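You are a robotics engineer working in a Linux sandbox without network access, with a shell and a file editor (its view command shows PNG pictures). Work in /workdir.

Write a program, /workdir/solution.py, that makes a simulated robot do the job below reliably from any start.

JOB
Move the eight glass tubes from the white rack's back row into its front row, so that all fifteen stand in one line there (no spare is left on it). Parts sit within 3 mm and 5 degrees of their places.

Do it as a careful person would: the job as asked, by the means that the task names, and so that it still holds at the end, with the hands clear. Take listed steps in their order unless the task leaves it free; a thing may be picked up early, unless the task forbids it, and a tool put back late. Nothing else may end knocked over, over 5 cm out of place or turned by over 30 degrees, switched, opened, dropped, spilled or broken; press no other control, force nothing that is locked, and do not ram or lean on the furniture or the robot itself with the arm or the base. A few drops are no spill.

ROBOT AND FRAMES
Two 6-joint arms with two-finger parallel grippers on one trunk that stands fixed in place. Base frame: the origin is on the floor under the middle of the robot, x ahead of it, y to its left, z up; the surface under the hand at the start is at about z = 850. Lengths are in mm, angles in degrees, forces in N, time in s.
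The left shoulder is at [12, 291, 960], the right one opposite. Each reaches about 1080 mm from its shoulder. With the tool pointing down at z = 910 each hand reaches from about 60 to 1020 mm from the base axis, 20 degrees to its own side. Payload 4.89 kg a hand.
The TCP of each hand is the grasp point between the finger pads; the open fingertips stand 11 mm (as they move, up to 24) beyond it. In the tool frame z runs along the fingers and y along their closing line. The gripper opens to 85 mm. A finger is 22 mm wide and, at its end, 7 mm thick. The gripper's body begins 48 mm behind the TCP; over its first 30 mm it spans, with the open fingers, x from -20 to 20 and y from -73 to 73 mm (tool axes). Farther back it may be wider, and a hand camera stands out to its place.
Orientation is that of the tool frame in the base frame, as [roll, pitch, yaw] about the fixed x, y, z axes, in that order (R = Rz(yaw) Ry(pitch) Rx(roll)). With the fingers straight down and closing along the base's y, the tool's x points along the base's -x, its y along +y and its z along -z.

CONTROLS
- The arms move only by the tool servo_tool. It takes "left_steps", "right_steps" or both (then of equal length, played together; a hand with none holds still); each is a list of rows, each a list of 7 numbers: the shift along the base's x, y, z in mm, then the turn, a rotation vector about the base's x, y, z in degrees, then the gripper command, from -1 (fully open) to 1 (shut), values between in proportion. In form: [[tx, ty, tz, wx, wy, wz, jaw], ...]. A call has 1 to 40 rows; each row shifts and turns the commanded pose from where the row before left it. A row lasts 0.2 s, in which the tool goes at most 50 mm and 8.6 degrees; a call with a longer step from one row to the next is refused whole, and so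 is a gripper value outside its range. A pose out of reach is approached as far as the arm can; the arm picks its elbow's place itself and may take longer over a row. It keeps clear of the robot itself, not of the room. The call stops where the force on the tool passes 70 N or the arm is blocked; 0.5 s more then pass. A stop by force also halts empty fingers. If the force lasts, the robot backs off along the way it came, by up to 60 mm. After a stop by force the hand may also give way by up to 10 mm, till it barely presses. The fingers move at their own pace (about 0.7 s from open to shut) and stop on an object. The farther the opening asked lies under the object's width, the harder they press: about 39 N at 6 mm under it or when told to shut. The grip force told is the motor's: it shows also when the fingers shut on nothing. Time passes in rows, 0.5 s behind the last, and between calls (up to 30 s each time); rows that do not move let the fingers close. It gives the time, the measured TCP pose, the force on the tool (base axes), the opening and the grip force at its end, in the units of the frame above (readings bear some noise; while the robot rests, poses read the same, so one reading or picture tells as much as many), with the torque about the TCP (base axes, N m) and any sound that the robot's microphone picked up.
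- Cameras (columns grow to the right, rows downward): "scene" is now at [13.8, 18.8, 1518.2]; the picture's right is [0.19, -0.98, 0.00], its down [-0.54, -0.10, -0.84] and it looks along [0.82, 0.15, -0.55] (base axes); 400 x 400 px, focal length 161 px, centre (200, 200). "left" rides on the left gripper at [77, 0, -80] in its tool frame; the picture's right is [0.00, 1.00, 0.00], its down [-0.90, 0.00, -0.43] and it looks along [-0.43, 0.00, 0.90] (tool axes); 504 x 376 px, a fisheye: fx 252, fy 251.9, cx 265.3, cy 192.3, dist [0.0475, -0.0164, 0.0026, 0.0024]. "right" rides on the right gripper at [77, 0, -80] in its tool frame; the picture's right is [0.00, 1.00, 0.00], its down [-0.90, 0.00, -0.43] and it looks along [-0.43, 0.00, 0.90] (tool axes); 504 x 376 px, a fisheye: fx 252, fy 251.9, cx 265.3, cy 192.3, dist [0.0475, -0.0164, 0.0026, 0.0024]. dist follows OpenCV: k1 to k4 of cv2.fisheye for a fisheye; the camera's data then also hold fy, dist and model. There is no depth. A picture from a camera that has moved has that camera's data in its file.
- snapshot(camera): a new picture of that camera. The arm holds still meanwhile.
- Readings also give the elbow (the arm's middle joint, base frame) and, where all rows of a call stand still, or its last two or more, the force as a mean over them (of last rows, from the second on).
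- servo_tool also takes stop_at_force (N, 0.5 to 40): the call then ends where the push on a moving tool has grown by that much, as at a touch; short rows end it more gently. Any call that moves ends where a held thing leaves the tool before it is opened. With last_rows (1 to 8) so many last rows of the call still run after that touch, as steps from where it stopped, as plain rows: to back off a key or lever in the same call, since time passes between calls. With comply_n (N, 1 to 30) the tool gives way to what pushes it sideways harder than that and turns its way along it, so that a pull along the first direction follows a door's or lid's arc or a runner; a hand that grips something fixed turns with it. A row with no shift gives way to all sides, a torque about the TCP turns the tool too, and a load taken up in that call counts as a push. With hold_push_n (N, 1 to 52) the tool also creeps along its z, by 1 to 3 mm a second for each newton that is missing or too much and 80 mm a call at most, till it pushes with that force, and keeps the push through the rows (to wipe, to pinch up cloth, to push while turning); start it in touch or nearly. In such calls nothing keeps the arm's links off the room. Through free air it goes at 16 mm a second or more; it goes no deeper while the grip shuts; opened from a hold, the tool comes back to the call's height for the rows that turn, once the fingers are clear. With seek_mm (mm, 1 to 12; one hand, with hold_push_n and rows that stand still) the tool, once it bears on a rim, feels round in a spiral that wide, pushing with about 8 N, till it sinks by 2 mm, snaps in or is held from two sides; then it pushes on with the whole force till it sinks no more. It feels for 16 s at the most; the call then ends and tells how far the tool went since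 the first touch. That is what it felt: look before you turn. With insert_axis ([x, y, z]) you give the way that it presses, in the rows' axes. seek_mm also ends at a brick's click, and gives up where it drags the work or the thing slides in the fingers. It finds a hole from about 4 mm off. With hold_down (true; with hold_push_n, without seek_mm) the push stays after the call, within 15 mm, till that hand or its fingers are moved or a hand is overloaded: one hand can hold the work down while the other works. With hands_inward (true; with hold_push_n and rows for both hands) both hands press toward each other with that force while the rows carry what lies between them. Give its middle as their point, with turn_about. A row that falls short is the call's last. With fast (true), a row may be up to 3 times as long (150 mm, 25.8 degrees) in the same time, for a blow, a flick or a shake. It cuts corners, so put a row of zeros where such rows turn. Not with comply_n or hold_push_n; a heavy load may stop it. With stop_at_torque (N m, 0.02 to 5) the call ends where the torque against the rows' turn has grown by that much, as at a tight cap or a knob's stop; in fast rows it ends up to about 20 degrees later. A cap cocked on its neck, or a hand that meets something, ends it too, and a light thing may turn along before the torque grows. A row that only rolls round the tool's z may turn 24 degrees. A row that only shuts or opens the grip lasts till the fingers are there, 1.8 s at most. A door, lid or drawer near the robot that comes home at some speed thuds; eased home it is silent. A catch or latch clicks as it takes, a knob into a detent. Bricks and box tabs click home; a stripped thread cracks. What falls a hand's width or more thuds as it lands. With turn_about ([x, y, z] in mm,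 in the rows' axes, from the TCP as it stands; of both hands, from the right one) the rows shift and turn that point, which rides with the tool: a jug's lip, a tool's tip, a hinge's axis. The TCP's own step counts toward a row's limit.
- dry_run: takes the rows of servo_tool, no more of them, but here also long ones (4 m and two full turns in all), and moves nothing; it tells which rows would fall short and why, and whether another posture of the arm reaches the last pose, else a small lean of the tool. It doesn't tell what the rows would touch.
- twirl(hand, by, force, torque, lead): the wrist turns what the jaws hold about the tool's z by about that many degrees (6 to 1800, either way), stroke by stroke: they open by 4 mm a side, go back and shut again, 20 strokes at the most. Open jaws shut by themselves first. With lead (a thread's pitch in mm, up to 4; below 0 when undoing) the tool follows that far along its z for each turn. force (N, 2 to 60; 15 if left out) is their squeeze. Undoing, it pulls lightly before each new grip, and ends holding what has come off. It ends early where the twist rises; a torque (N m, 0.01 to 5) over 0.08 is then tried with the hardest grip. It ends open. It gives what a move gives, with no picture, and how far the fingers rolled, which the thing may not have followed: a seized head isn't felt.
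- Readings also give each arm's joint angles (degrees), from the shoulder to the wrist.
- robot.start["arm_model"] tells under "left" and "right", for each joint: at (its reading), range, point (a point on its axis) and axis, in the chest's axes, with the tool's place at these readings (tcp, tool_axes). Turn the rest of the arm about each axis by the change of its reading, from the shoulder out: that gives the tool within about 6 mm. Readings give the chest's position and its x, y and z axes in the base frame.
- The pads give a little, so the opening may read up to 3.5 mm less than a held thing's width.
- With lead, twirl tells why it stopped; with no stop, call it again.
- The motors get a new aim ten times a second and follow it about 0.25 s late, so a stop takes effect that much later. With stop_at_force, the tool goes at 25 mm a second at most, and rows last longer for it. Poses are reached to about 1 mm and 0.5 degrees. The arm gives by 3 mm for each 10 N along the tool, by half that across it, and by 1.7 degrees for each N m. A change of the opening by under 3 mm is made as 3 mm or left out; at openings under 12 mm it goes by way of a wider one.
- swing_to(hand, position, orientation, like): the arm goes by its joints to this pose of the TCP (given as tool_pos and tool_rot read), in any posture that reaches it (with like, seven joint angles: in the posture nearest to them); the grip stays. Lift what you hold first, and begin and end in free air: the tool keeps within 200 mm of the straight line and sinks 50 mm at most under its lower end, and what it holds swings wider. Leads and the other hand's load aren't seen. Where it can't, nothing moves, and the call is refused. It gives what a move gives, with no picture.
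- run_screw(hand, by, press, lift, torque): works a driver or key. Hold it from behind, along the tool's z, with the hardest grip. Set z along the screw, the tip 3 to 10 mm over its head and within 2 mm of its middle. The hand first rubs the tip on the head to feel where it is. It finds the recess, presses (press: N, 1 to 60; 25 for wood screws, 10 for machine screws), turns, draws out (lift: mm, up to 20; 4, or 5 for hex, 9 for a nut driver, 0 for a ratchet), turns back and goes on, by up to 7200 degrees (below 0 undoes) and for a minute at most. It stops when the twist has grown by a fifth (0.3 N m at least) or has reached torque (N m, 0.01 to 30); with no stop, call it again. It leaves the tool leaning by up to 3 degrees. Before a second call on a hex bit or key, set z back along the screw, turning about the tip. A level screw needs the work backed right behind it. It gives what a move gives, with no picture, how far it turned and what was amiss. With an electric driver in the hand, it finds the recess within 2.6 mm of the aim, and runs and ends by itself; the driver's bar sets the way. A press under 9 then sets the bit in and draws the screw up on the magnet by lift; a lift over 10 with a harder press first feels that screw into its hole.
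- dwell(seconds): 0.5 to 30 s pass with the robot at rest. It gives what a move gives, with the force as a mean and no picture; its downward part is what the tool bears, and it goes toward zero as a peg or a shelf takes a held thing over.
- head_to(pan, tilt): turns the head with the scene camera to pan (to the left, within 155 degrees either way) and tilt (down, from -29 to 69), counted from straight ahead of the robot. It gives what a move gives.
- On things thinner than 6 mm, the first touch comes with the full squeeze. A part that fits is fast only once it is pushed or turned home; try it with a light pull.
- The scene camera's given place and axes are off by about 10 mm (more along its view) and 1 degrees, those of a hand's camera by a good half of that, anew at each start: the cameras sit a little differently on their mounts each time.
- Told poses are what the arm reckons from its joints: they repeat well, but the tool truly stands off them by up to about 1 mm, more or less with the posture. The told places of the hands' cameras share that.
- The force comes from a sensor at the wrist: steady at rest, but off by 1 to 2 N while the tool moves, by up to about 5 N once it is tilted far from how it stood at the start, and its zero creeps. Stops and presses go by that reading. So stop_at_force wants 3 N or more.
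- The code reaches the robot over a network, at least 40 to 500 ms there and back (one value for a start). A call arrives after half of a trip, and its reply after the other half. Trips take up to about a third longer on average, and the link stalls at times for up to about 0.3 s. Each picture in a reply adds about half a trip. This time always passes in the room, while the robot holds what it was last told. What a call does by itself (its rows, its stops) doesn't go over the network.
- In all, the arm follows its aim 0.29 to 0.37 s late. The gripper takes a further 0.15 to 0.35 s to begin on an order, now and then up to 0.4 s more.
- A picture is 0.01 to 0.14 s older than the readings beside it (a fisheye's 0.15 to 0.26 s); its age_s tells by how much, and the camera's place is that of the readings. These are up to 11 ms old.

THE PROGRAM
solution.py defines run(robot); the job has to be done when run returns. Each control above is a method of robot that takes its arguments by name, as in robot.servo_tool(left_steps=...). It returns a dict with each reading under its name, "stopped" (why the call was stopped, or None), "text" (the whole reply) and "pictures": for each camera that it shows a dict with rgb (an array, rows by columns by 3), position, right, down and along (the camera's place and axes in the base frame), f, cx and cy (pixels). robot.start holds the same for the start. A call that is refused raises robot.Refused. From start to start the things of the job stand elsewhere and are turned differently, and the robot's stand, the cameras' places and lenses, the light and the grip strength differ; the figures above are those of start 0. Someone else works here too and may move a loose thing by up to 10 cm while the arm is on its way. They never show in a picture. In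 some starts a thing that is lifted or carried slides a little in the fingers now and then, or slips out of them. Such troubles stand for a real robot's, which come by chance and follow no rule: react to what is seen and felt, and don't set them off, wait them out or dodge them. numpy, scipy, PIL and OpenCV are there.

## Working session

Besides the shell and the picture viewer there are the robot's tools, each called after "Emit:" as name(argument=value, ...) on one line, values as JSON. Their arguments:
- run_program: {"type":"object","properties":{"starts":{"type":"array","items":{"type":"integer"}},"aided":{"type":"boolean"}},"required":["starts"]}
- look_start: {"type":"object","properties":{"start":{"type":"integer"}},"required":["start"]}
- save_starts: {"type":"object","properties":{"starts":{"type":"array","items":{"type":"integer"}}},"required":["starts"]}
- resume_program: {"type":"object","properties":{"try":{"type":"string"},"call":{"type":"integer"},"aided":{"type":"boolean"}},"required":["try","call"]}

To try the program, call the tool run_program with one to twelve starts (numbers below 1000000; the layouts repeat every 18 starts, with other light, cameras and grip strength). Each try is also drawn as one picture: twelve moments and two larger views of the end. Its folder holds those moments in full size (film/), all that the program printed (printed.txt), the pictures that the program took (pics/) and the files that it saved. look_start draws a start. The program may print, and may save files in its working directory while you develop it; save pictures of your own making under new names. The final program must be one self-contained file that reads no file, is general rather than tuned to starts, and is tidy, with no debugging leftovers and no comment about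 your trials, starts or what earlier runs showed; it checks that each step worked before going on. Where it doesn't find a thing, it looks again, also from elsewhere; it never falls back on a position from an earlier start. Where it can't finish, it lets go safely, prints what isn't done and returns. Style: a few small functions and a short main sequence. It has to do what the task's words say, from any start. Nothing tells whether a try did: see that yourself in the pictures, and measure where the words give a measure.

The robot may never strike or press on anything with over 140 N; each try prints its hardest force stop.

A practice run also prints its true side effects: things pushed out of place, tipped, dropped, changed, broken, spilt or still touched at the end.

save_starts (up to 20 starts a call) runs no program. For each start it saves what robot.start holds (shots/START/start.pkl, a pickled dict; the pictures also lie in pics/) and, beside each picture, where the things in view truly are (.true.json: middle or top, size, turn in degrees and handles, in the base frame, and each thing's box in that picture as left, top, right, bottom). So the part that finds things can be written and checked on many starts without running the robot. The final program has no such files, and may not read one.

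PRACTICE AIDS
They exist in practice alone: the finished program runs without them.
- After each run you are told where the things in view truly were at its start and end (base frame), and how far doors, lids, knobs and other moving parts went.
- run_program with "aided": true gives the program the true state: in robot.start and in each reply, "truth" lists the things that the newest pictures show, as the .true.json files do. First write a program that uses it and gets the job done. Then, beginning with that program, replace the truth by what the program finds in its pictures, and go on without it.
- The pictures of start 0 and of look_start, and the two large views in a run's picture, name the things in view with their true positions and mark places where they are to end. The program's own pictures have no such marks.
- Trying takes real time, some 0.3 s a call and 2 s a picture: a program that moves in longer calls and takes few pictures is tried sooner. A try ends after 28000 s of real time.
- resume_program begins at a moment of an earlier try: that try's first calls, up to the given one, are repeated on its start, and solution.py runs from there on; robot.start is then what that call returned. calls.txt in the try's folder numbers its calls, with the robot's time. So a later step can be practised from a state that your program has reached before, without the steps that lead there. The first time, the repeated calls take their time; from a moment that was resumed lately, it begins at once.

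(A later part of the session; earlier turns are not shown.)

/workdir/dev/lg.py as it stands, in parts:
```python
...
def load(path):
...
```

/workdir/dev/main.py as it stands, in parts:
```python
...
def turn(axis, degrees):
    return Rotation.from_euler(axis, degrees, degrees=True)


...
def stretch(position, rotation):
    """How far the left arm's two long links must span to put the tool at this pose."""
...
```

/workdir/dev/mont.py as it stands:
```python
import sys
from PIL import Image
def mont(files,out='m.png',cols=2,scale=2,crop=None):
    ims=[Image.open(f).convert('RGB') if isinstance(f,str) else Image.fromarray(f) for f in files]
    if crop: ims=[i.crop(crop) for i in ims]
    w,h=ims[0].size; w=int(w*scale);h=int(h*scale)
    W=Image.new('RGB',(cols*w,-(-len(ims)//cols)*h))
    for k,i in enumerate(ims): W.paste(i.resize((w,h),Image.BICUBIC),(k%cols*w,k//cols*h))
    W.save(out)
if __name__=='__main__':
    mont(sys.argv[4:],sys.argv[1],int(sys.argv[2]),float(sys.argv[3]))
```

```bash
cd /workdir && cat dev/main.py && cat dev/debug.py && cat dev/lg.py
```

```text
"""Move the glass tubes from the back row of the white rack into the free holes of its front row."""
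import cv2
import numpy as np
from scipy.ndimage import map_coordinates
from scipy.optimize import least_squares
from scipy.spatial.transform import Rotation

# A rack pose is [x, y, z, yaw] of the middle of its top plate. Columns count from the robot's left.
PLATE_Z = 953.0
ROWS, COLS, FRONT, BACK = 4, 15, 0, 3
ROW_PITCH, COL_PITCH, HOLE_R = 21.66, 15.2, 6.75
TUBE_R, TUBE_LENGTH, TUBE_OUT = 6.0, 100.0, 34.5
GRID = np.array([[[(r - 1.5) * ROW_PITCH, (7 - c) * COL_PITCH, 0] for c in range(COLS)] for r in range(ROWS)])
HOLES = GRID.reshape(-1, 3)
SPOKES = np.array([[np.cos(a), np.sin(a), 0] for a in np.arange(24) * np.pi / 12])

OPEN, NARROW, SHUT = -1.0, 0.4, 1.0
TIP = 24.0
UP = np.array([0.0, 0.0, 1.0])
HOVER = 55.0
ENTRY, LIFT, CARRY = 73.0, 80.0, 110.0
PARK = {"left": (550, 100, 1170), "right": (450, -300, 1150)}
LOOKOUTS = [(740, 130, 1140), (720, 10, 1140), (740, 250, 1160), (620, 130, 1160), (800, 160, 1140)]
CLOSE_LOOKS = [(0, 30, 210, -90, 20), (0, 30, 200, -65, 25), (0, 30, 200, -115, 25), (25, 50, 170, -90, 10),
               (25, 50, 190, 90, -35), (25, -20, 190, 90, -35)]
NUDGES = [(0, 0, 0)] + [radius * SPOKES[10 * k % 24] for radius in (0.9, 1.5, 2.2) for k in range(6)]


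class Trouble(Exception):
    """A step did not work."""


def turn(axis, degrees):
    return Rotation.from_euler(axis, degrees, degrees=True)


def down(yaw=0, lean=0):
    """Fingers down, leaning away from the hand camera's side."""
    return turn("z", yaw) * turn("y", 180 - lean)


def to_base(rack, points):
    return np.asarray(points, float) @ turn("z", rack[3]).as_matrix().T + rack[:3]


class Camera:
    """A hand camera: its lens, its told mount and the error of that mount (shift, turn)."""

    def __init__(self, picture, position, rotation):
        self.lens, self.error = picture, np.zeros(6)
        self.place = rotation.inv().apply(picture["position"] - position)
        self.axes = rotation.inv() * Rotation.from_matrix(np.array([picture[k] for k in ("right", "down", "along")]).T)

    def project(self, points):
        axes = self.axes * Rotation.from_rotvec(self.error[3:], degrees=True)
        p = (points - self.place - self.error[:3]) @ axes.as_matrix()
        radius = np.hypot(p[..., 0], p[..., 1]) + 1e-9
        angle = np.arctan2(radius, p[..., 2])
        angle = angle * np.polyval([*self.lens["dist"][::-1], 1], np.minimum(angle, 1.4) ** 2)
        return p[..., :2] * (angle / radius)[..., None] * [self.lens["f"], self.lens["fy"]] + [self.lens["cx"], self.lens["cy"]]


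class View:
    """A grey picture and the tool pose that it was taken from."""

    def __init__(self, camera, grey, position, rotation):
        self.camera, self.grey, self.position, self.axes = camera, grey, position, rotation.as_matrix()

    def project(self, points):
        return self.camera.project((points - self.position) @ self.axes)

    def sample(self, points):
        pixel = self.project(points)
        return map_coordinates(self.grey, [pixel[..., 1], pixel[..., 0]], order=1, cval=np.nan)


class Arm:
    def __init__(self, robot, side):
        self.robot, self.side, self.jaw = robot, side, OPEN
        self.read(robot.start)
        self.aim = self.position, self.rotation
        self.camera = Camera(robot.start["pictures"][side], self.position, self.rotation)

    def read(self, reply):
        self.position = np.array(reply[self.side + "_tool_pos"], float)
        self.rotation = turn("xyz", reply[self.side + "_tool_rot"])
        self.width = reply[self.side + "_gripper_width"]

    def move(self, position=None, rotation=None, jaw=None, step=40, rest=2, **options):
        """Go straight to a pose, and tell whether the hand got there."""
        self.jaw = self.jaw if jaw is None else jaw
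        goal = self.aim[0] if position is None else np.array(position, float), self.aim[1] if rotation is None else rotation
        shift, swing = goal[0] - self.aim[0], (goal[1] * self.aim[1].inv()).as_rotvec(degrees=True)
        count = max(1, int(np.ceil(max(np.linalg.norm(shift) / step, np.linalg.norm(swing) / 8))))
        rows = [[*(shift / count).tolist(), *(swing / count).tolist(), self.jaw]] * count + [[0] * 6 + [self.jaw]] * rest
        for first in range(0, len(rows), 40):
            reply = self.robot.servo_tool(**{self.side + "_steps": rows[first:first + 40]}, **options)
            if reply["stopped"]:
                break
        self.read(reply)
        arrived = not reply["stopped"] and np.linalg.norm(self.position - goal[0]) < 3
        self.aim = goal if arrived else (self.position, self.rotation)
        return arrived

    def go(self, position=None, rotation=None, jaw=None, step=40, rest=0):
        """Move through free air. Wide turns are made near the body, where the arm has room for them."""
        if rotation is not None and (rotation * self.aim[1].inv()).magnitude() > np.radians(70):
            self.move(PARK[self.side], down(), rest=0)
            self.move(PARK[self.side], rotation, rest=0)
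        if not self.move(position, rotation, jaw, step, rest):
            raise Trouble(f"the {self.side} hand did not get where it was sent")

    def lower(self, position):
        """Go gently to a position, stopping at a touch; tell how far above it the hand ended."""
        self.move(position, step=4, stop_at_force=4)
        return self.position[2] - position[2]

    def rise(self):
        self.move(self.aim[0] + UP * max(0, PLATE_Z + 100 - self.aim[0][2]), step=15, rest=0)

    def holds_tube(self):
        return self.jaw == SHUT and 9 < self.width < 14

    def look(self):
        rgb = self.robot.snapshot(camera=self.side)["pictures"][self.side]["rgb"]
        grey = cv2.GaussianBlur(rgb.astype(np.float32).mean(2), (0, 0), 0.6)
        return View(self.camera, grey, self.position, self.rotation)

    def look_at(self, target, distance, rotation):
        position = target - rotation.apply(self.camera.place + self.camera.axes.apply([0, 0, distance]))
        while stretch(position, rotation) > 800:
            position += [-4, 3, 0]
        self.go(position, rotation, rest=2)
        return self.look()


# Finding the rack

def band(image):
    return cv2.GaussianBlur(image, (0, 0), 1.0) - cv2.GaussianBlur(image, (0, 0), 4.0)


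def plate_points(margin):
    x, y = np.meshgrid(np.arange(-margin - 48, margin + 49), np.arange(-margin - 122, margin + 123), indexing="ij")
    return np.stack([x, y, 0 * x], -1)


def plate_template():
    points = plate_points(0)
    gap = np.linalg.norm(points[:, :, None] - HOLES, axis=-1).min(-1)
    return band(np.float32(np.clip(gap - HOLE_R + 0.5, 0, 1) * (abs(points[..., 0]) <= 41)))


def search_rack(view, guess, margin, yaws=(0,), heights=(0,)):
    """The pose, within margin of a guess, at which the plate's pattern of holes fits the picture best."""
    template, plane, found = plate_template(), plate_points(margin), []
    for frame in (guess + [0, 0, height, yaw] for height in heights for yaw in yaws):
        detail = np.clip(band(np.log(np.nan_to_num(view.sample(to_base(frame, plane))) + 10)), -0.08, 0.08)
        score = cv2.matchTemplate(detail, template, cv2.TM_CCORR) / (template ** 2).sum()
        i, j = np.unravel_index(score.argmax(), score.shape)
        found.append((score[i, j], np.r_[to_base(frame, [i - margin, j - margin, 0]), frame[3]]))
    return max(found, key=lambda match: match[0])


def hole_contrast(view, rack):
    """For each hole, from -1 to 1: how clearly it is darker than the plate round it; nan where it is hidden."""
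    inner, outer = (view.sample(to_base(rack, GRID[:, :, None] + r * SPOKES)) for r in (HOLE_R - 1.3, HOLE_R + 0.9))
    seen = np.minimum(inner, outer).min(-1) > 0.4 * np.percentile(np.nan_to_num(outer), 90)
    return np.where(seen, np.clip((outer - inner) / (outer + inner + 1) / 0.06, -1, 1).mean(-1), np.nan)


def best_count(views, rack, doubt):
    """The rack's pose, shifted by a row or column if its outermost holes fit the pictures better so."""
    def fit(shift):
        return sum(np.nansum(hole_contrast(view, np.r_[to_base(rack, shift), rack[3]])) for view in views) - doubt * np.any(shift)
    shifts = [[row * ROW_PITCH, col * COL_PITCH, 0] for row in (-1, 0, 1) for col in (-1, 0, 1)]
    return np.r_[to_base(rack, max(shifts, key=fit)), rack[3]]


def find_edges(view, frame, points, outward, along, width, darkest):
    """Dark-to-bright steps near points of an outline: (points, outward, pixels, pixel normals, weights)."""
    step = 0.25
    offsets = np.arange(-width, width + step / 2, step)
    level = np.nan_to_num(view.sample(to_base(frame, points[:, None] + outward[:, None] * offsets[:, None])))
    slope = (level[:, 2:] - level[:, :-2]) / (2 * step * level.max(1, keepdims=True) + 1e-6)
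    best = slope[:, 1:-1].argmax(1) + 1
    before, peak, after = (slope[np.arange(len(best)), best + d] for d in (-1, 0, 1))
    good = (peak > np.maximum(before, after)) & (peak > 0.03) & (level.min(1) > darkest * np.percentile(level, 90))
    offset = offsets[best + 1] + step / 2 * (before - after) / np.minimum(before - 2 * peak + after, -1e-9)
    edge = points + outward * offset[:, None]
    pixel = view.project(to_base(frame, edge))
    tangent = view.project(to_base(frame, edge + 0.1 * along)) - pixel
    normal = tangent[:, ::-1] * [1, -1] / np.linalg.norm(tangent, axis=1, keepdims=True)
    return [part[good] for part in (points, outward, pixel, normal, np.minimum(peak / 0.12, 1))]


def hole_edges(view, rack, width):
    outward = np.tile(SPOKES, (len(HOLES), 1))
    points = np.repeat(HOLES, len(SPOKES), 0) + HOLE_R * outward
    return find_edges(view, rack, points, outward, np.cross(outward, UP), width, 0.38)


def finger_edges(view, width):
    """The inner edges of the open fingers, in the tool frame."""
    lines = [([-11, side * 42.55, z], [0, -side, 0], UP) for side in (-1, 1) for z in np.linspace(-18, 6, 12)]
    lines += [([x, side * 42.55, 11], [0, -side, 0], [1, 0, 0]) for side in (-1, 1) for x in np.linspace(-7, 7, 8)]
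    return find_edges(view, np.zeros(4), *np.array(lines, float).transpose(1, 0, 2), width, 0)


def edge_errors(view, frame, edges, grow=0):
    points, outward, pixel, normal, weight = edges
    error = weight * ((view.project(to_base(frame, points + grow * outward)) - pixel) * normal).sum(1)
    return error / (1 + (error / 0.4) ** 2) ** 0.25


def fit_rack(sights, rack, mount=False, fingers=None):
    """Fit the rack's pose to (view, edges) pairs; with mount, its height and the camera's mount as well."""
    camera = sights[0][0].camera
    state = np.r_[rack, 0, camera.error]
    prior = np.r_[rack[:2], PLATE_Z, rack[3], np.zeros(7)]
    spread = np.r_[100, 100, 1, 100, 0.1, 6, 6, 6, 0.6, 0.6, 0.6]
    free = list(range(11)) if mount else [0, 1, 3, 4]

    def misfit(values):
        state[free] = values
        camera.error = state[5:].copy()
        parts = [0.3 * edge_errors(view, state[:4], edges, state[4]) for view, edges in sights]
        parts += [edge_errors(fingers[0], np.zeros(4), fingers[1])] if fingers else []
        return np.concatenate(parts + [((state - prior) / spread)[free]])

    misfit(least_squares(misfit, state[free], x_scale="jac", ftol=1e-5).x)
    return state[:4].copy()


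def rim_scores(view, rack):
    """For each hole: how clearly a tube's rim shows above it (-1 to 1), and where."""
    steps = np.arange(-2, 2.1, 0.5)
    shifts = np.array([[x, y, TUBE_OUT] for x in steps for y in steps])
    centres = (GRID[:, :, None] + shifts)[..., None, :]
    inner, rim, outer = (np.log(view.sample(to_base(rack, centres + r * SPOKES)) + 10) for r in (3.9, 5.6, 7.3))
    ridge = np.clip(np.nan_to_num(np.minimum(rim - inner, rim - outer)) / 0.05, -1, 1).mean(-1)
    return ridge.max(-1), shifts[ridge.argmax(-1)]


def stretch(position, rotation):
    """How far the left arm's two long links must span to put the tool at this pose."""
    along = rotation.apply(UP)
    wrist = position - 242 * along - [60, 420, 960]
    radius = np.sqrt(wrist[0] ** 2 + wrist[1] ** 2 - 134 ** 2)
    bearing = np.arctan2(wrist[1], wrist[0]) + np.arctan2(134, radius)
    tilt = np.arctan2(along[0] * np.cos(bearing) + along[1] * np.sin(bearing), -along[2])
    return np.hypot(radius - 100 * np.cos(tilt), wrist[2] - 100 * np.sin(tilt))


def refine(views, rack, mount=False, fingers=None):
    for width in (2.25, 1.5):
        rack = fit_rack([(view, hole_edges(view, rack, width)) for view in views], rack, mount, fingers)
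    return rack


def find_rack(arm):
    """Look for the rack from one place after another, and confirm it from nearer by."""
    for lookout in LOOKOUTS:
        arm.rise()
        arm.go(lookout, down(-90, 20), rest=2)
        guess = np.array([lookout[0], lookout[1] - 130, PLATE_Z, 0])
        score, rack = search_rack(arm.look(), guess, 220, range(-30, 31, 3), (-8, 0, 8))
        note("lookout", score=score, rack=rack)
        if score > 0.075:
            view = arm.look_at(to_base(rack, [0, 30, 0]), 280, down(rack[3] - 90, 15))
            score, rack = search_rack(view, np.r_[rack[:2], PLATE_Z, rack[3]], 60, (-2, 0, 2), range(-16, 17, 4))
            note("nearer", score=score, rack=rack)
            if score > 0.1:
                return view, rack
    raise Trouble("the rack was not found")


def calibrate(arm, rack):
    """Look at the rack from several sides, and fit its pose and the camera's mount to all the pictures."""
    views, arm.camera.error = [], np.zeros(6)
    for x, y, distance, yaw, lean in CLOSE_LOOKS:
        view = arm.look_at(to_base(rack, [x, y, 0]), distance, down(rack[3] + yaw, lean))
        if views:
            match = search_rack(view, rack, 7, (0,), (-3, 0, 3))[1]
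        else:
            match = rack = search_rack(view, np.r_[rack[:2], PLATE_Z, rack[3]], 60, (-2, 0, 2), range(-20, 21, 4))[1]
        rack = fit_rack([(v, hole_edges(v, rack, 1.5)) for v in views] + [(view, hole_edges(view, match, 2.25))], rack, True)
        views.append(view)
        rack = best_count(views, fit_rack([(v, hole_edges(v, rack, 1.5)) for v in views], rack, True), 1)
    hand = View(arm.camera, np.max([v.grey for v in views], 0), np.zeros(3), Rotation.identity())
    rack = refine(views, rack, True, (hand, finger_edges(hand, 3)))
    contrast = [np.nanmean(hole_contrast(v, rack)[1:3]) for v in views]
    note("survey", rack=rack, error=arm.camera.error, contrast=np.array(contrast))
    if not min(contrast) > 0.3:
        raise Trouble("the pictures of the rack do not agree")
    return views, rack


def survey(arm):
    """The rack's pose, and for each hole whether a tube stands in it."""
    arm.go(jaw=OPEN)
    views, rack = calibrate(arm, find_rack(arm)[1])
    views.append(arm.look_at(to_base(rack, [0, 30, 0]), 200, down(rack[3] - 35, 20)))
    scores = np.max([rim_scores(view, rack)[0] for view in views[3:]], 0)
    note("rims", least=scores[scores > 0.3].min(), most=scores[scores <= 0.3].max(), n=(scores > 0.3).sum(), front=scores[0].round(1))
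    return rack, scores > 0.3


def track(view, rack):
    """The rack's exact pose in a new picture, or None if it is no longer about where it was."""
    old, rack = rack, refine([view], rack)
    note("track", moved=rack - old, rows=np.nanmean(hole_contrast(view, rack), 1))
    if np.nanmean(hole_contrast(view, rack)[1:3]) > 0.4 and np.allclose(best_count([view], rack, 3), rack):
        return rack


# Moving a tube

class Grip:
    """A way of holding a tube: the fingers close across the row and lean so far that the arm reaches."""

    def __init__(self, rack, source, target):
        for self.lean in range(10, 51, 5):
            sine, cosine = np.sin(np.radians(self.lean)), np.cos(np.radians(self.lean))
            self.beside = np.array([0, 11 * cosine - 9, 0])
            self.height = 20 if 0 in (source[1], target[1]) else 7 + 11 * sine
            if max(stretch(*self.pose(rack, GRID[hole], LIFT)) for hole in (source, target)) < 808:
                break

    def pose(self, rack, point, lift):
        rotation = down(rack[3] - 90, self.lean)
        return to_base(rack, point + self.beside + UP * (self.height + lift)) - TIP * rotation.apply(UP), rotation

    def hover(self, rack, point):
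        return self.pose(rack, point, HOVER - self.height)


def pick(arm, rack, grip, hole):
    """Draw the tube out of a hole."""
    arm.go(*grip.hover(rack, GRID[hole]), NARROW, rest=2)
    rack = track(arm.look(), rack)
    if rack is None:
        raise Trouble("the rack has moved")
    arm.go(*grip.hover(rack, GRID[hole]))
    if arm.lower(grip.pose(rack, GRID[hole], 0)[0]) > 3:
        raise Trouble("the fingers met something on their way to the tube")
    arm.go(jaw=SHUT)
    note("grip", width=arm.width)
    if not arm.holds_tube():
        raise Trouble("no tube between the fingers")
    arm.go(*grip.pose(rack, GRID[hole], LIFT), step=15)
    arm.go(*grip.pose(rack, GRID[hole] * [0, 1, 0], CARRY), step=15)
    note("lifted", width=arm.width)
    return rack


def aim_at(arm, rack, grip, hole):
    """Bring the held tube over a hole, finding the rack again if it has moved."""
    for _ in range(3):
        arm.go(*grip.pose(rack, GRID[hole], CARRY), step=25, rest=2)
        note("carried", width=arm.width)
        if not arm.holds_tube():
            raise Trouble("the tube slipped out of the fingers")
        seen = track(arm.look(), rack)
        if seen is not None:
            return seen
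        view, rack = find_rack(arm)
        rack = best_count([view], refine([view], np.r_[rack[:2], PLATE_Z, rack[3]]), 1)
    raise Trouble("the rack does not stay in sight")


def put(arm, rack, grip, hole):
    """Slide the held tube into a hole and let go; where its foot catches, back off and try beside."""
    rack = aim_at(arm, rack, grip, hole)
    arm.go(*grip.pose(rack, GRID[hole], LIFT), step=15, rest=1)
    note("over")
    gap = LIFT
    for nudge in NUDGES:
        arm.go(*grip.pose(rack, GRID[hole] + nudge, min(gap + 3, LIFT)), step=3, rest=1)
        gap = arm.lower(grip.pose(rack, GRID[hole] + nudge, 0.5)[0])
        note("pushed", gap=gap)
        if not arm.holds_tube():
            raise Trouble("the tube slipped out of the fingers")
        if gap < 12:
            arm.go(jaw=NARROW, rest=1)
            arm.go(*grip.hover(rack, GRID[hole]), step=15)
            return rack
    raise Trouble("the tube does not go in")


def check_standing(arm, rack, grip, hole):
    """From over the back row, see that a tube stands in a front hole at its proper height."""
    arm.go(*grip.hover(rack, GRID[BACK, hole[1]]), rest=2)
    view = arm.look()
    rack = track(view, rack)
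    if rack is not None: note("seated", score=rim_scores(view, rack)[0][hole])
    if rack is None or rim_scores(view, rack)[0][hole] < 0.3:
        raise Trouble("the tube is not seen in its hole")
    return rack


def fill_front_row(arm, rack, tubes):
    """Fill from the right and take from the left, so that the fingers always have a free side."""
    while not tubes[FRONT].all():
        target = FRONT, np.flatnonzero(~tubes[FRONT])[-1]
        sources = [(row, col) for row in (FRONT, BACK, 2, 1) for col in np.flatnonzero(tubes[row]) if row or col < target[1]]
        if not sources:
            return
        grip = Grip(rack, sources[0], target)
        note("transfer", source=sources[0], target=target, lean=grip.lean)
        rack = pick(arm, rack, grip, sources[0])
        rack = put(arm, rack, grip, target)
        rack = check_standing(arm, rack, grip, target)
        tubes[sources[0]], tubes[target] = False, True


def run(robot):
    arm = Arm(robot, "left")
    Arm(robot, "right").move(PARK["right"], down())
    for _ in range(4):
        try:
            rack, tubes = survey(arm)
            if tubes[FRONT].all():
                print("done")
                break
            if tubes.sum() != COLS:
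                raise Trouble("not fifteen")
            fill_front_row(arm, rack, tubes)
        except Trouble as trouble:
            print(trouble); note("trouble", what=str(trouble))
            if arm.holds_tube():
                return
            arm.move(jaw=NARROW)
            arm.rise()
    arm.move(PARK["left"], down())

# ---- development hooks
import pickle as _pickle
np.set_printoptions(precision=2, suppress=True, linewidth=220)
_LOG = []; _LAST = {}; _CALLS = [0]
def _tubes(reply): return [t for t in reply.get('truth') or [] if 'glass' in t['name']]
def _held():
    r = _LAST.get('left')
    if not r or not _tubes(r): return ''
    p = np.array(r['left_tool_pos']); R = turn('xyz', r['left_tool_rot']); tip = p + 24 * R.apply(UP)
    t = min(_tubes(r), key=lambda t: np.linalg.norm((np.array(t['centre']) - tip + [0, 0, 30]) * [1, 1, .3]))
    return ' | tube-tip %s tilt %s' % (np.array(t['centre']) - tip, t.get('tilt'))
def _say(*a):
    with open('notes.txt', 'a') as f: print(*a, file=f)
def _summary():
    N = [e for e in _LOG if e['kind'] == 'note']
    print('pushes', sum(e['tag'] == 'pushed' for e in N), 'grips', sum(e['tag'] == 'grip' for e in N), 'rims', [(round(float(e['least']), 2), round(float(e['most']), 2), int(e['n'])) for e in N if e['tag'] == 'rims'])
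def note(tag, **kw):
    _LOG.append(dict(kind='note', tag=tag, **kw))
    show = tag in ('grip', 'lifted', 'carried', 'over', 'pushed', 'seated')
    _say('[%d]' % _CALLS[0], tag, *['%s=%s' % (k, round(float(v), 2) if isinstance(v, (float, np.floating)) else v) for k, v in kw.items()], _held() if show else '')
class _Spy:
    def __init__(s, robot): s._r = robot; s.start = robot.start; s.Refused = robot.Refused
    def __getattr__(s, name):
        f = getattr(s._r, name)
        def call(**kw):
            r = f(**kw); _CALLS[0] += 1
            if 'left_tool_pos' in r: _LAST['left'] = r
            if r.get('heard'): _say('   HEARD', r['heard']); print('HEARD', _CALLS[0], r['heard'])
            if r.get('stopped') and 'stop_at_force' not in kw: _say('   STOPPED', r['stopped']); print('STOPPED', _CALLS[0], r['stopped'])
            if any('reach' in k for k in r): _say('   OUT OF REACH'); print('REACH', _CALLS[0])
            e = {k: v for k, v in r.items() if k not in ('text',)}
            if name == 'snapshot': e['state'] = {k: v for k, v in _LAST.get('left', s.start).items() if k not in ('pictures', 'truth', 'text')}
            _LOG.append(dict(kind=name, args=kw, n=_CALLS[0], reply=e))
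            return r
        return call
_run = run
def run(robot):
    try: _run(_Spy(robot))
    finally: _summary(); _pickle.dump(_LOG, open('log.pkl', 'wb'))
import sys,pickle,importlib.util; sys.path.insert(0,'dev')
import numpy as np
np.set_printoptions(precision=2,suppress=True,linewidth=220)
from mont import mont
import main as S
from main import *
def load(path):
    log=pickle.load(open(path+'/log.pkl','rb')); cams={}; out=[]
    for e in log:
        if e['kind']=='snapshot':
            side=e['args']['camera']; st=e['reply']['state']; pic=e['reply']['pictures'][side]
            if side=='scene': continue
            p,R=np.array(st[side+'_tool_pos'],float),turn('xyz',st[side+'_tool_rot'])
            cams.setdefault(side,Camera(pic,p,R))
            v=View(cams[side],cv2.GaussianBlur(pic['rgb'].astype(np.float32).mean(2),(0,0),0.6),p,R); v.rgb=pic['rgb']; v.n=e['n']; v.side=side; v.truth=e['reply'].get('truth'); v.state=st
            out.append(v)
    notes=[e for e in log if e['kind']=='note']
    return out,notes,cams,log
```

```bash
cd /workdir && ls runs runs/011* && ls dev
```

```text
runs:
002_start1
003_start0
004_start6
005_start1
005_start10
005_start2
005_start3
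005_start4
005_start5
005_start7
005_start9
006_start11
006_start12
006_start14
006_start17
006_start2
006_start9
007_start0
007_start17
007_start2
007_start9
008_start1
008_start17
008_start2
008_start3
008_start5
008_start9
009_start1
009_start10
009_start11
009_start2
009_start4
009_start6
009_start7
009_start8
010_start10
010_start19
010_start20
010_start27
010_start33
010_start35
010_start38
010_start41
010_start45
010_start46
010_start58
010_start65
011_start10
011_start19
011_start20
011_start27
011_start33
011_start35
011_start38
011_start46

runs/011_start10:
calls.txt
film
film.png
log.pkl
notes.txt
pics
printed.txt
solution.py

runs/011_start19:
calls.txt
film
film.png
log.pkl
notes.txt
pics
printed.txt
solution.py

runs/011_start20:
calls.txt
film
film.png
log.pkl
notes.txt
pics
printed.txt
solution.py

runs/011_start27:
calls.txt
film
film.png
log.pkl
notes.txt
pics
printed.txt
solution.py

runs/011_start33:
calls.txt
film
film.png
log.pkl
notes.txt
pics
printed.txt
solution.py

runs/011_start35:
calls.txt
film
film.png
log.pkl
notes.txt
pics
printed.txt
solution.py

runs/011_start38:
calls.txt
film
film.png
log.pkl
notes.txt
pics
printed.txt
solution.py

runs/011_start46:
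calls.txt
film
film.png
log.pkl
notes.txt
pics
printed.txt
solution.py
D.pkl
ba0.py
base.py
cal.pkl
cam.py
data_run.py
debug.py
lg.py
main.py
main_v1.py
mont.py
slides.py
t1.py
t2.py
t3.py
t4.py
t5.py
t6.py
t7.py
vision.py
```

```bash
cd /workdir && for s in 20 33 19; do echo "== $s"; cat runs/011_start$s/printed.txt; grep -n -B6 -A6 -E "trouble|REACH" runs/011_start$s/notes.txt | cut -c1-200 | head -70; done
```

```text
== 20
REACH 42
the left hand did not get where it was sent
REACH 44
REACH 46
the left hand did not get where it was sent
done
pushes 13 grips 8 rims [(0.76, 0.14, 15), (0.64, 0.14, 15), (0.76, 0.15, 15)]
7-[32] grip width=11.6 
8-[34] lifted width=11.6 
9-[35] carried width=11.6 
10-[36] track moved=[ 0.24 -0.12  0.   -0.03] rows=[0.52 0.77 0.73 0.83] 
11-[37] over 
12-[39] pushed gap=0.05 
13:   OUT OF REACH
14:[42] trouble what=the left hand did not get where it was sent 
15:   OUT OF REACH
16:   OUT OF REACH
17-[48] lookout score=0.13 rack=[ 812. -115.  953.    0.] 
18-[50] nearer score=0.19 rack=[ 813. -100.  953.    0.] 
19-[64] survey rack=[ 813.87 -100.24  953.03    0.16] error=[-2.37 -0.44  1.39 -0.53  0.1   0.25] contrast=[0.9  0.66 0.86 0.89 0.76 0.72] 
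20-[68] rims least=0.64 most=0.14 n=15 front=[ 0.1  0.1 -0.1  0.  -0.  -0.  -0.   0.8  0.9  1.   1.   0.9  0.7  0.9  0.6] 
21-[68] transfer source=(3, np.int64(1)) target=(0, np.int64(6)) lean=25 
22-[70] track moved=[-0.28 -0.09  0.   -0.05] rows=[0.92 0.92 0.8  0.4 ] 
--
92-[184] over 
93-[186] pushed gap=-1.92 
94-[190] track moved=[-0.01 -0.15  0.    0.1 ] rows=[0.63 0.76 0.62 0.64] 
95-[190] seated score=0.51 
96-[194] lookout score=0.13 rack=[ 812. -115.  953.    0.] 
97-[196] nearer score=0.18 rack=[ 813. -101.  953.    0.] 
98:[201] trouble what=the left hand did not get where it was sent 
99-[207] lookout score=0.13 rack=[ 812. -100.  953.    0.] 
100-[209] nearer score=0.18 rack=[ 813. -101.  953.    0.] 
101-[223] survey rack=[ 814.12 -100.39  952.85    0.19] error=[-2.59 -0.77  1.67 -0.52  0.22  0.14] contrast=[0.88 0.66 0.87 0.88 0.76 0.73] 
102-[227] rims least=0.76 most=0.15 n=15 front=[1.  0.9 1.  1.  1.  0.9 0.9 0.8 0.9 1.  0.9 0.9 0.8 0.8 0.8] 
== 33
REACH 42
the left hand did not get where it was sent
REACH 44
REACH 46
the left hand did not get where it was sent
done
pushes 14 grips 8 rims [(0.5, 0.12, 15), (0.56, 0.17, 15), (0.52, 0.12, 15), (0.61, 0.1, 15)]
7-[32] grip width=11.7 
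8-[34] lifted width=11.7 
9-[35] carried width=11.7 
10-[36] track moved=[-0.41  0.43  0.    0.08] rows=[0.65 0.77 0.73 0.93] 
11-[37] over 
12-[39] pushed gap=-1.73 
13:   OUT OF REACH
14:[42] trouble what=the left hand did not get where it was sent 
15:   OUT OF REACH
16:   OUT OF REACH
17-[48] lookout score=0.16 rack=[813. -49. 953.   0.] 
18-[50] nearer score=0.19 rack=[814. -53. 949.   0.] 
19-[64] survey rack=[813.94 -50.14 952.2    0.19] error=[-2.03  4.47  8.05 -0.48  0.55 -0.43] contrast=[0.92 0.83 0.92 0.91 0.76 0.72] 
20-[68] rims least=0.56 most=0.17 n=15 front=[ 0.   0.1 -0.1  0.   0.  -0.  -0.   0.8  0.9  1.   1.   1.   0.8  1.   0.6] 
21-[68] transfer source=(3, np.int64(1)) target=(0, np.int64(6)) lean=15 
22-[70] track moved=[-0.13 -0.09  0.    0.04] rows=[0.98 0.88 0.89 0.59] 
--
33-[89] grip width=11.7 
34-[91] lifted width=11.7 
35-[92] carried width=11.7 
36-[93] track moved=[ 0.23 -0.    0.    0.02] rows=[0.6  0.84 0.81 0.87] 
37-[94] over 
38-[96] pushed gap=-2.41 
39:[98] trouble what=the left hand did not get where it was sent 
40-[104] lookout score=0.16 rack=[813. -49. 953.   0.] 
41-[106] nearer score=0.19 rack=[814. -53. 949.   0.] 
42-[120] survey rack=[814.21 -50.35 951.98   0.26] error=[-2.22  4.26  8.12 -0.42  0.62 -0.52] contrast=[0.92 0.81 0.91 0.91 0.76 0.73] 
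43-[124] rims least=0.52 most=0.12 n=15 front=[ 0.   0.1 -0.   0.   0.1  0.9  1.   0.8  0.9  1.   1.   0.9  0.9  1.   0.5] 
44-[124] transfer source=(3, np.int64(3)) target=(0, np.int64(4)) lean=20 
45-[126] track moved=[ 0.12 -0.17  0.    0.05] rows=[0.99 0.86 0.86 0.7 ] 
== 19
the left hand did not get where it was sent
done
pushes 8 grips 8 rims [(0.73, 0.09, 15), (0.74, 0.17, 15), (0.69, 0.12, 15)]
47-[96] grip width=11.6 
48-[98] lifted width=11.6 
49-[99] carried width=11.6 
50-[100] track moved=[-0.16 -0.13  0.    0.04] rows=[0.47 0.81 0.76 0.86] 
51-[101] over 
52-[103] pushed gap=-0.51 
53:[106] trouble what=the left hand did not get where it was sent 
54-[112] lookout score=0.17 rack=[664. -49. 953.   0.] 
55-[114] nearer score=0.18 rack=[663. -53. 949.   0.] 
56-[128] survey rack=[664.09 -50.21 951.99   0.32] error=[-1.6   0.79  1.98 -0.44  0.27 -0.18] contrast=[0.89 0.81 0.89 0.9  0.76 0.72] 
57-[132] rims least=0.74 most=0.17 n=15 front=[-0.   0.1 -0.   0.8  1.   1.   0.9  0.8  0.9  1.   1.   0.9  0.8  1.   0.7] 
58-[132] transfer source=(3, np.int64(5)) target=(0, np.int64(2)) lean=10 
59-[134] track moved=[-0.02 -0.14  0.    0.03] rows=[0.94 0.77 0.8  0.76] 
```

```bash
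cd /workdir && cat > dev/t8.py <<'E'
import sys; sys.path.insert(0,'dev')
from lg import *
for s,ns in ((19,range(103,108)),(33,list(range(39,47))+list(range(96,100))),(20,range(198,204))):
    log=pickle.load(open(f'runs/011_start{s}/log.pkl','rb'))
    for e in log:
        if e.get('n') in ns and e['kind']=='servo_tool':
            r=e['reply']; rows=np.array(e['args']['left_steps'])
            print(s,e['n'],len(rows),rows[:,:6].sum(0),r['left_tool_pos'],r['left_tool_rot'],r['stopped'],{k:v for k,v in r.items() if 'reach' in k},round(stretch(np.array(r['left_tool_pos']),turn('xyz',r['left_tool_rot']))), r['left_joint angles'], r['t'])
E
python3 dev/t8.py
```

```text
19 103 22 [  0.    0.  -79.5   0.    0.    0. ] [631.9, 18.8, 984.3] [-180.0, 10.2, 89.9] None {} 617 [20.6, 26.5, 0.0, 81.9, 112.0, 80.5, -69.2] 187.4
19 104 2 [0. 0. 0. 0. 0. 0.] [631.9, 18.8, 984.3] [-180.0, 10.2, 89.9] None {} 617 [20.6, 26.5, 0.0, 81.9, 112.0, 80.5, -69.2] 189.1
19 105 4 [ 0.    0.   45.59  0.    0.    0.  ] [631.8, 19.0, 1029.8] [-180.0, 10.2, 89.9] None {} 637 [20.6, 24.8, 0.0, 77.5, 106.0, 80.5, -69.2] 190.8
19 106 4 [64.98  0.21  0.    0.    0.    0.  ] [697.0, 19.6, 1029.2] [-180.0, 10.2, 89.9] None {} 688 [18.7, 32.8, 0.0, 65.3, 101.4, 80.3, -71.1] 192.5
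19 107 3 [0. 0. 0. 0. 0. 0.] [696.8, 19.6, 1029.3] [-180.0, 10.2, 89.9] None {} 688 [18.8, 32.8, 0.0, 65.3, 101.4, 80.3, -71.1] 194.0
33 39 22 [  0.    0.  -79.5   0.    0.    0. ] [781.5, -42.8, 993.8] [-179.8, 14.9, 90.4] None {} 760 [19.7, 49.5, 0.0, 42.9, 97.5, 75.9, -69.3] 72.0
33 40 2 [0. 0. 0. 0. 0. 0.] [781.5, -42.8, 993.8] [-179.8, 14.9, 90.4] None {} 760 [19.7, 49.5, 0.0, 42.9, 97.5, 75.9, -69.3] 73.6
33 41 3 [ 0.   0.  34.5  0.   0.   0. ] [781.5, -43.0, 1028.2] [-179.9, 14.9, 90.4] None {} 773 [19.7, 49.5, 0.0, 38.0, 92.6, 76.0, -69.3] 75.1
33 42 4 [64.98  0.44  0.    0.    0.    0.  ] [837.4, -42.2, 1027.1] [179.8, 15.0, 90.4] None {'left hand out of reach, approached as far as the arm can': 'row 2 (row 2: joint 3 at its end (1 is at the shoulder); short by 9.0 mm and 0.0 degrees)'} 817 [18.4, 68.4, 0.0, 1.4, 74.9, 75.9, -70.6] 76.6
33 43 3 [0. 0. 0. 0. 0. 0.] [837.4, -42.2, 1027.3] [179.8, 15.0, 90.4] None {} 817 [18.4, 68.4, 0.0, 1.4, 74.9, 75.9, -70.6] 78.1
33 44 2 [ 0.   0.  25.9  0.   0.   0. ] [835.8, -41.1, 1034.7] [179.6, 15.1, 90.4] None {'left hand out of reach, approached as far as the arm can': 'row 1 (row 1: joint 3 at its end (1 is at the shoulder); short by 6.0 mm and 0.0 degrees)'} 817 [18.4, 68.0, 0.0, 1.2, 74.5, 75.9, -70.6] 79.1
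33 45 1 [0. 0. 0. 0. 0. 0.] [835.8, -41.1, 1034.9] [179.6, 15.1, 90.3] None {} 817 [18.4, 67.9, 0.0, 1.2, 74.5, 75.9, -70.6] 80.7
33 46 2 [ 0.   0.  18.3  0.   0.   0. ] [834.6, -40.0, 1042.9] [179.3, 15.2, 90.4] None {'left hand out of reach, approached as far as the arm can': 'row 2 (row 2: joint 3 at its end (1 is at the shoulder); short by 10.0 mm and 0.0 degrees)'} 817 [18.3, 67.4, 0.0, 1.2, 74.2, 75.8, -70.6] 82.0
33 96 22 [  0.    0.  -79.5   0.    0.    0. ] [782.6, -10.2, 983.6] [179.9, 19.9, 90.1] None {} 732 [16.1, 45.5, 0.0, 52.9, 104.2, 71.0, -72.8] 173.6
33 97 2 [0. 0. 0. 0. 0. 0.] [782.6, -10.2, 983.6] [179.9, 19.9, 90.1] None {} 732 [16.1, 45.5, 0.0, 52.9, 104.2, 71.0, -72.8] 175.3
33 98 3 [ 0.    0.   43.74  0.    0.    0.  ] [782.5, -10.0, 1026.6] [179.9, 19.9, 90.1] None {} 747 [16.1, 44.7, 0.0, 47.9, 98.5, 71.0, -72.8] 176.7
33 99 3 [0. 0. 0. 0. 0. 0.] [782.4, -10.1, 1026.5] [179.9, 19.9, 90.1] None {} 747 [16.1, 44.7, 0.0, 47.9, 98.5, 71.0, -72.8] 178.2
20 199 6 [-20.01  -0.36 -11.09  -4.92  -1.1   25.08] [795.1, -21.7, 1039.3] [179.8, 24.8, 115.1] None {} 720 [16.9, 41.1, 0.0, 56.4, 114.8, 72.0, -45.2] 356.4
20 201 9 [  6.    23.94   0.01   0.     0.   -50.05] [801.4, 2.8, 1038.9] [-179.9, 24.9, 65.2] None {} 800 [13.4, 56.3, 0.0, 23.1, 74.1, 65.7, -102.6] 359.8
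20 202 3 [0. 0. 0. 0. 0. 0.] [801.3, 2.6, 1039.0] [-179.9, 24.9, 65.2] None {} 800 [13.4, 56.3, 0.0, 23.2, 74.1, 65.7, -102.5] 362.1
20 203 1 [ 0.   0.  14.1  0.   0.   0. ] [801.5, 2.8, 1053.4] [-179.9, 24.8, 65.2] None {} 806 [13.4, 57.4, 0.0, 18.9, 71.0, 65.7, -102.5] 363.2
```

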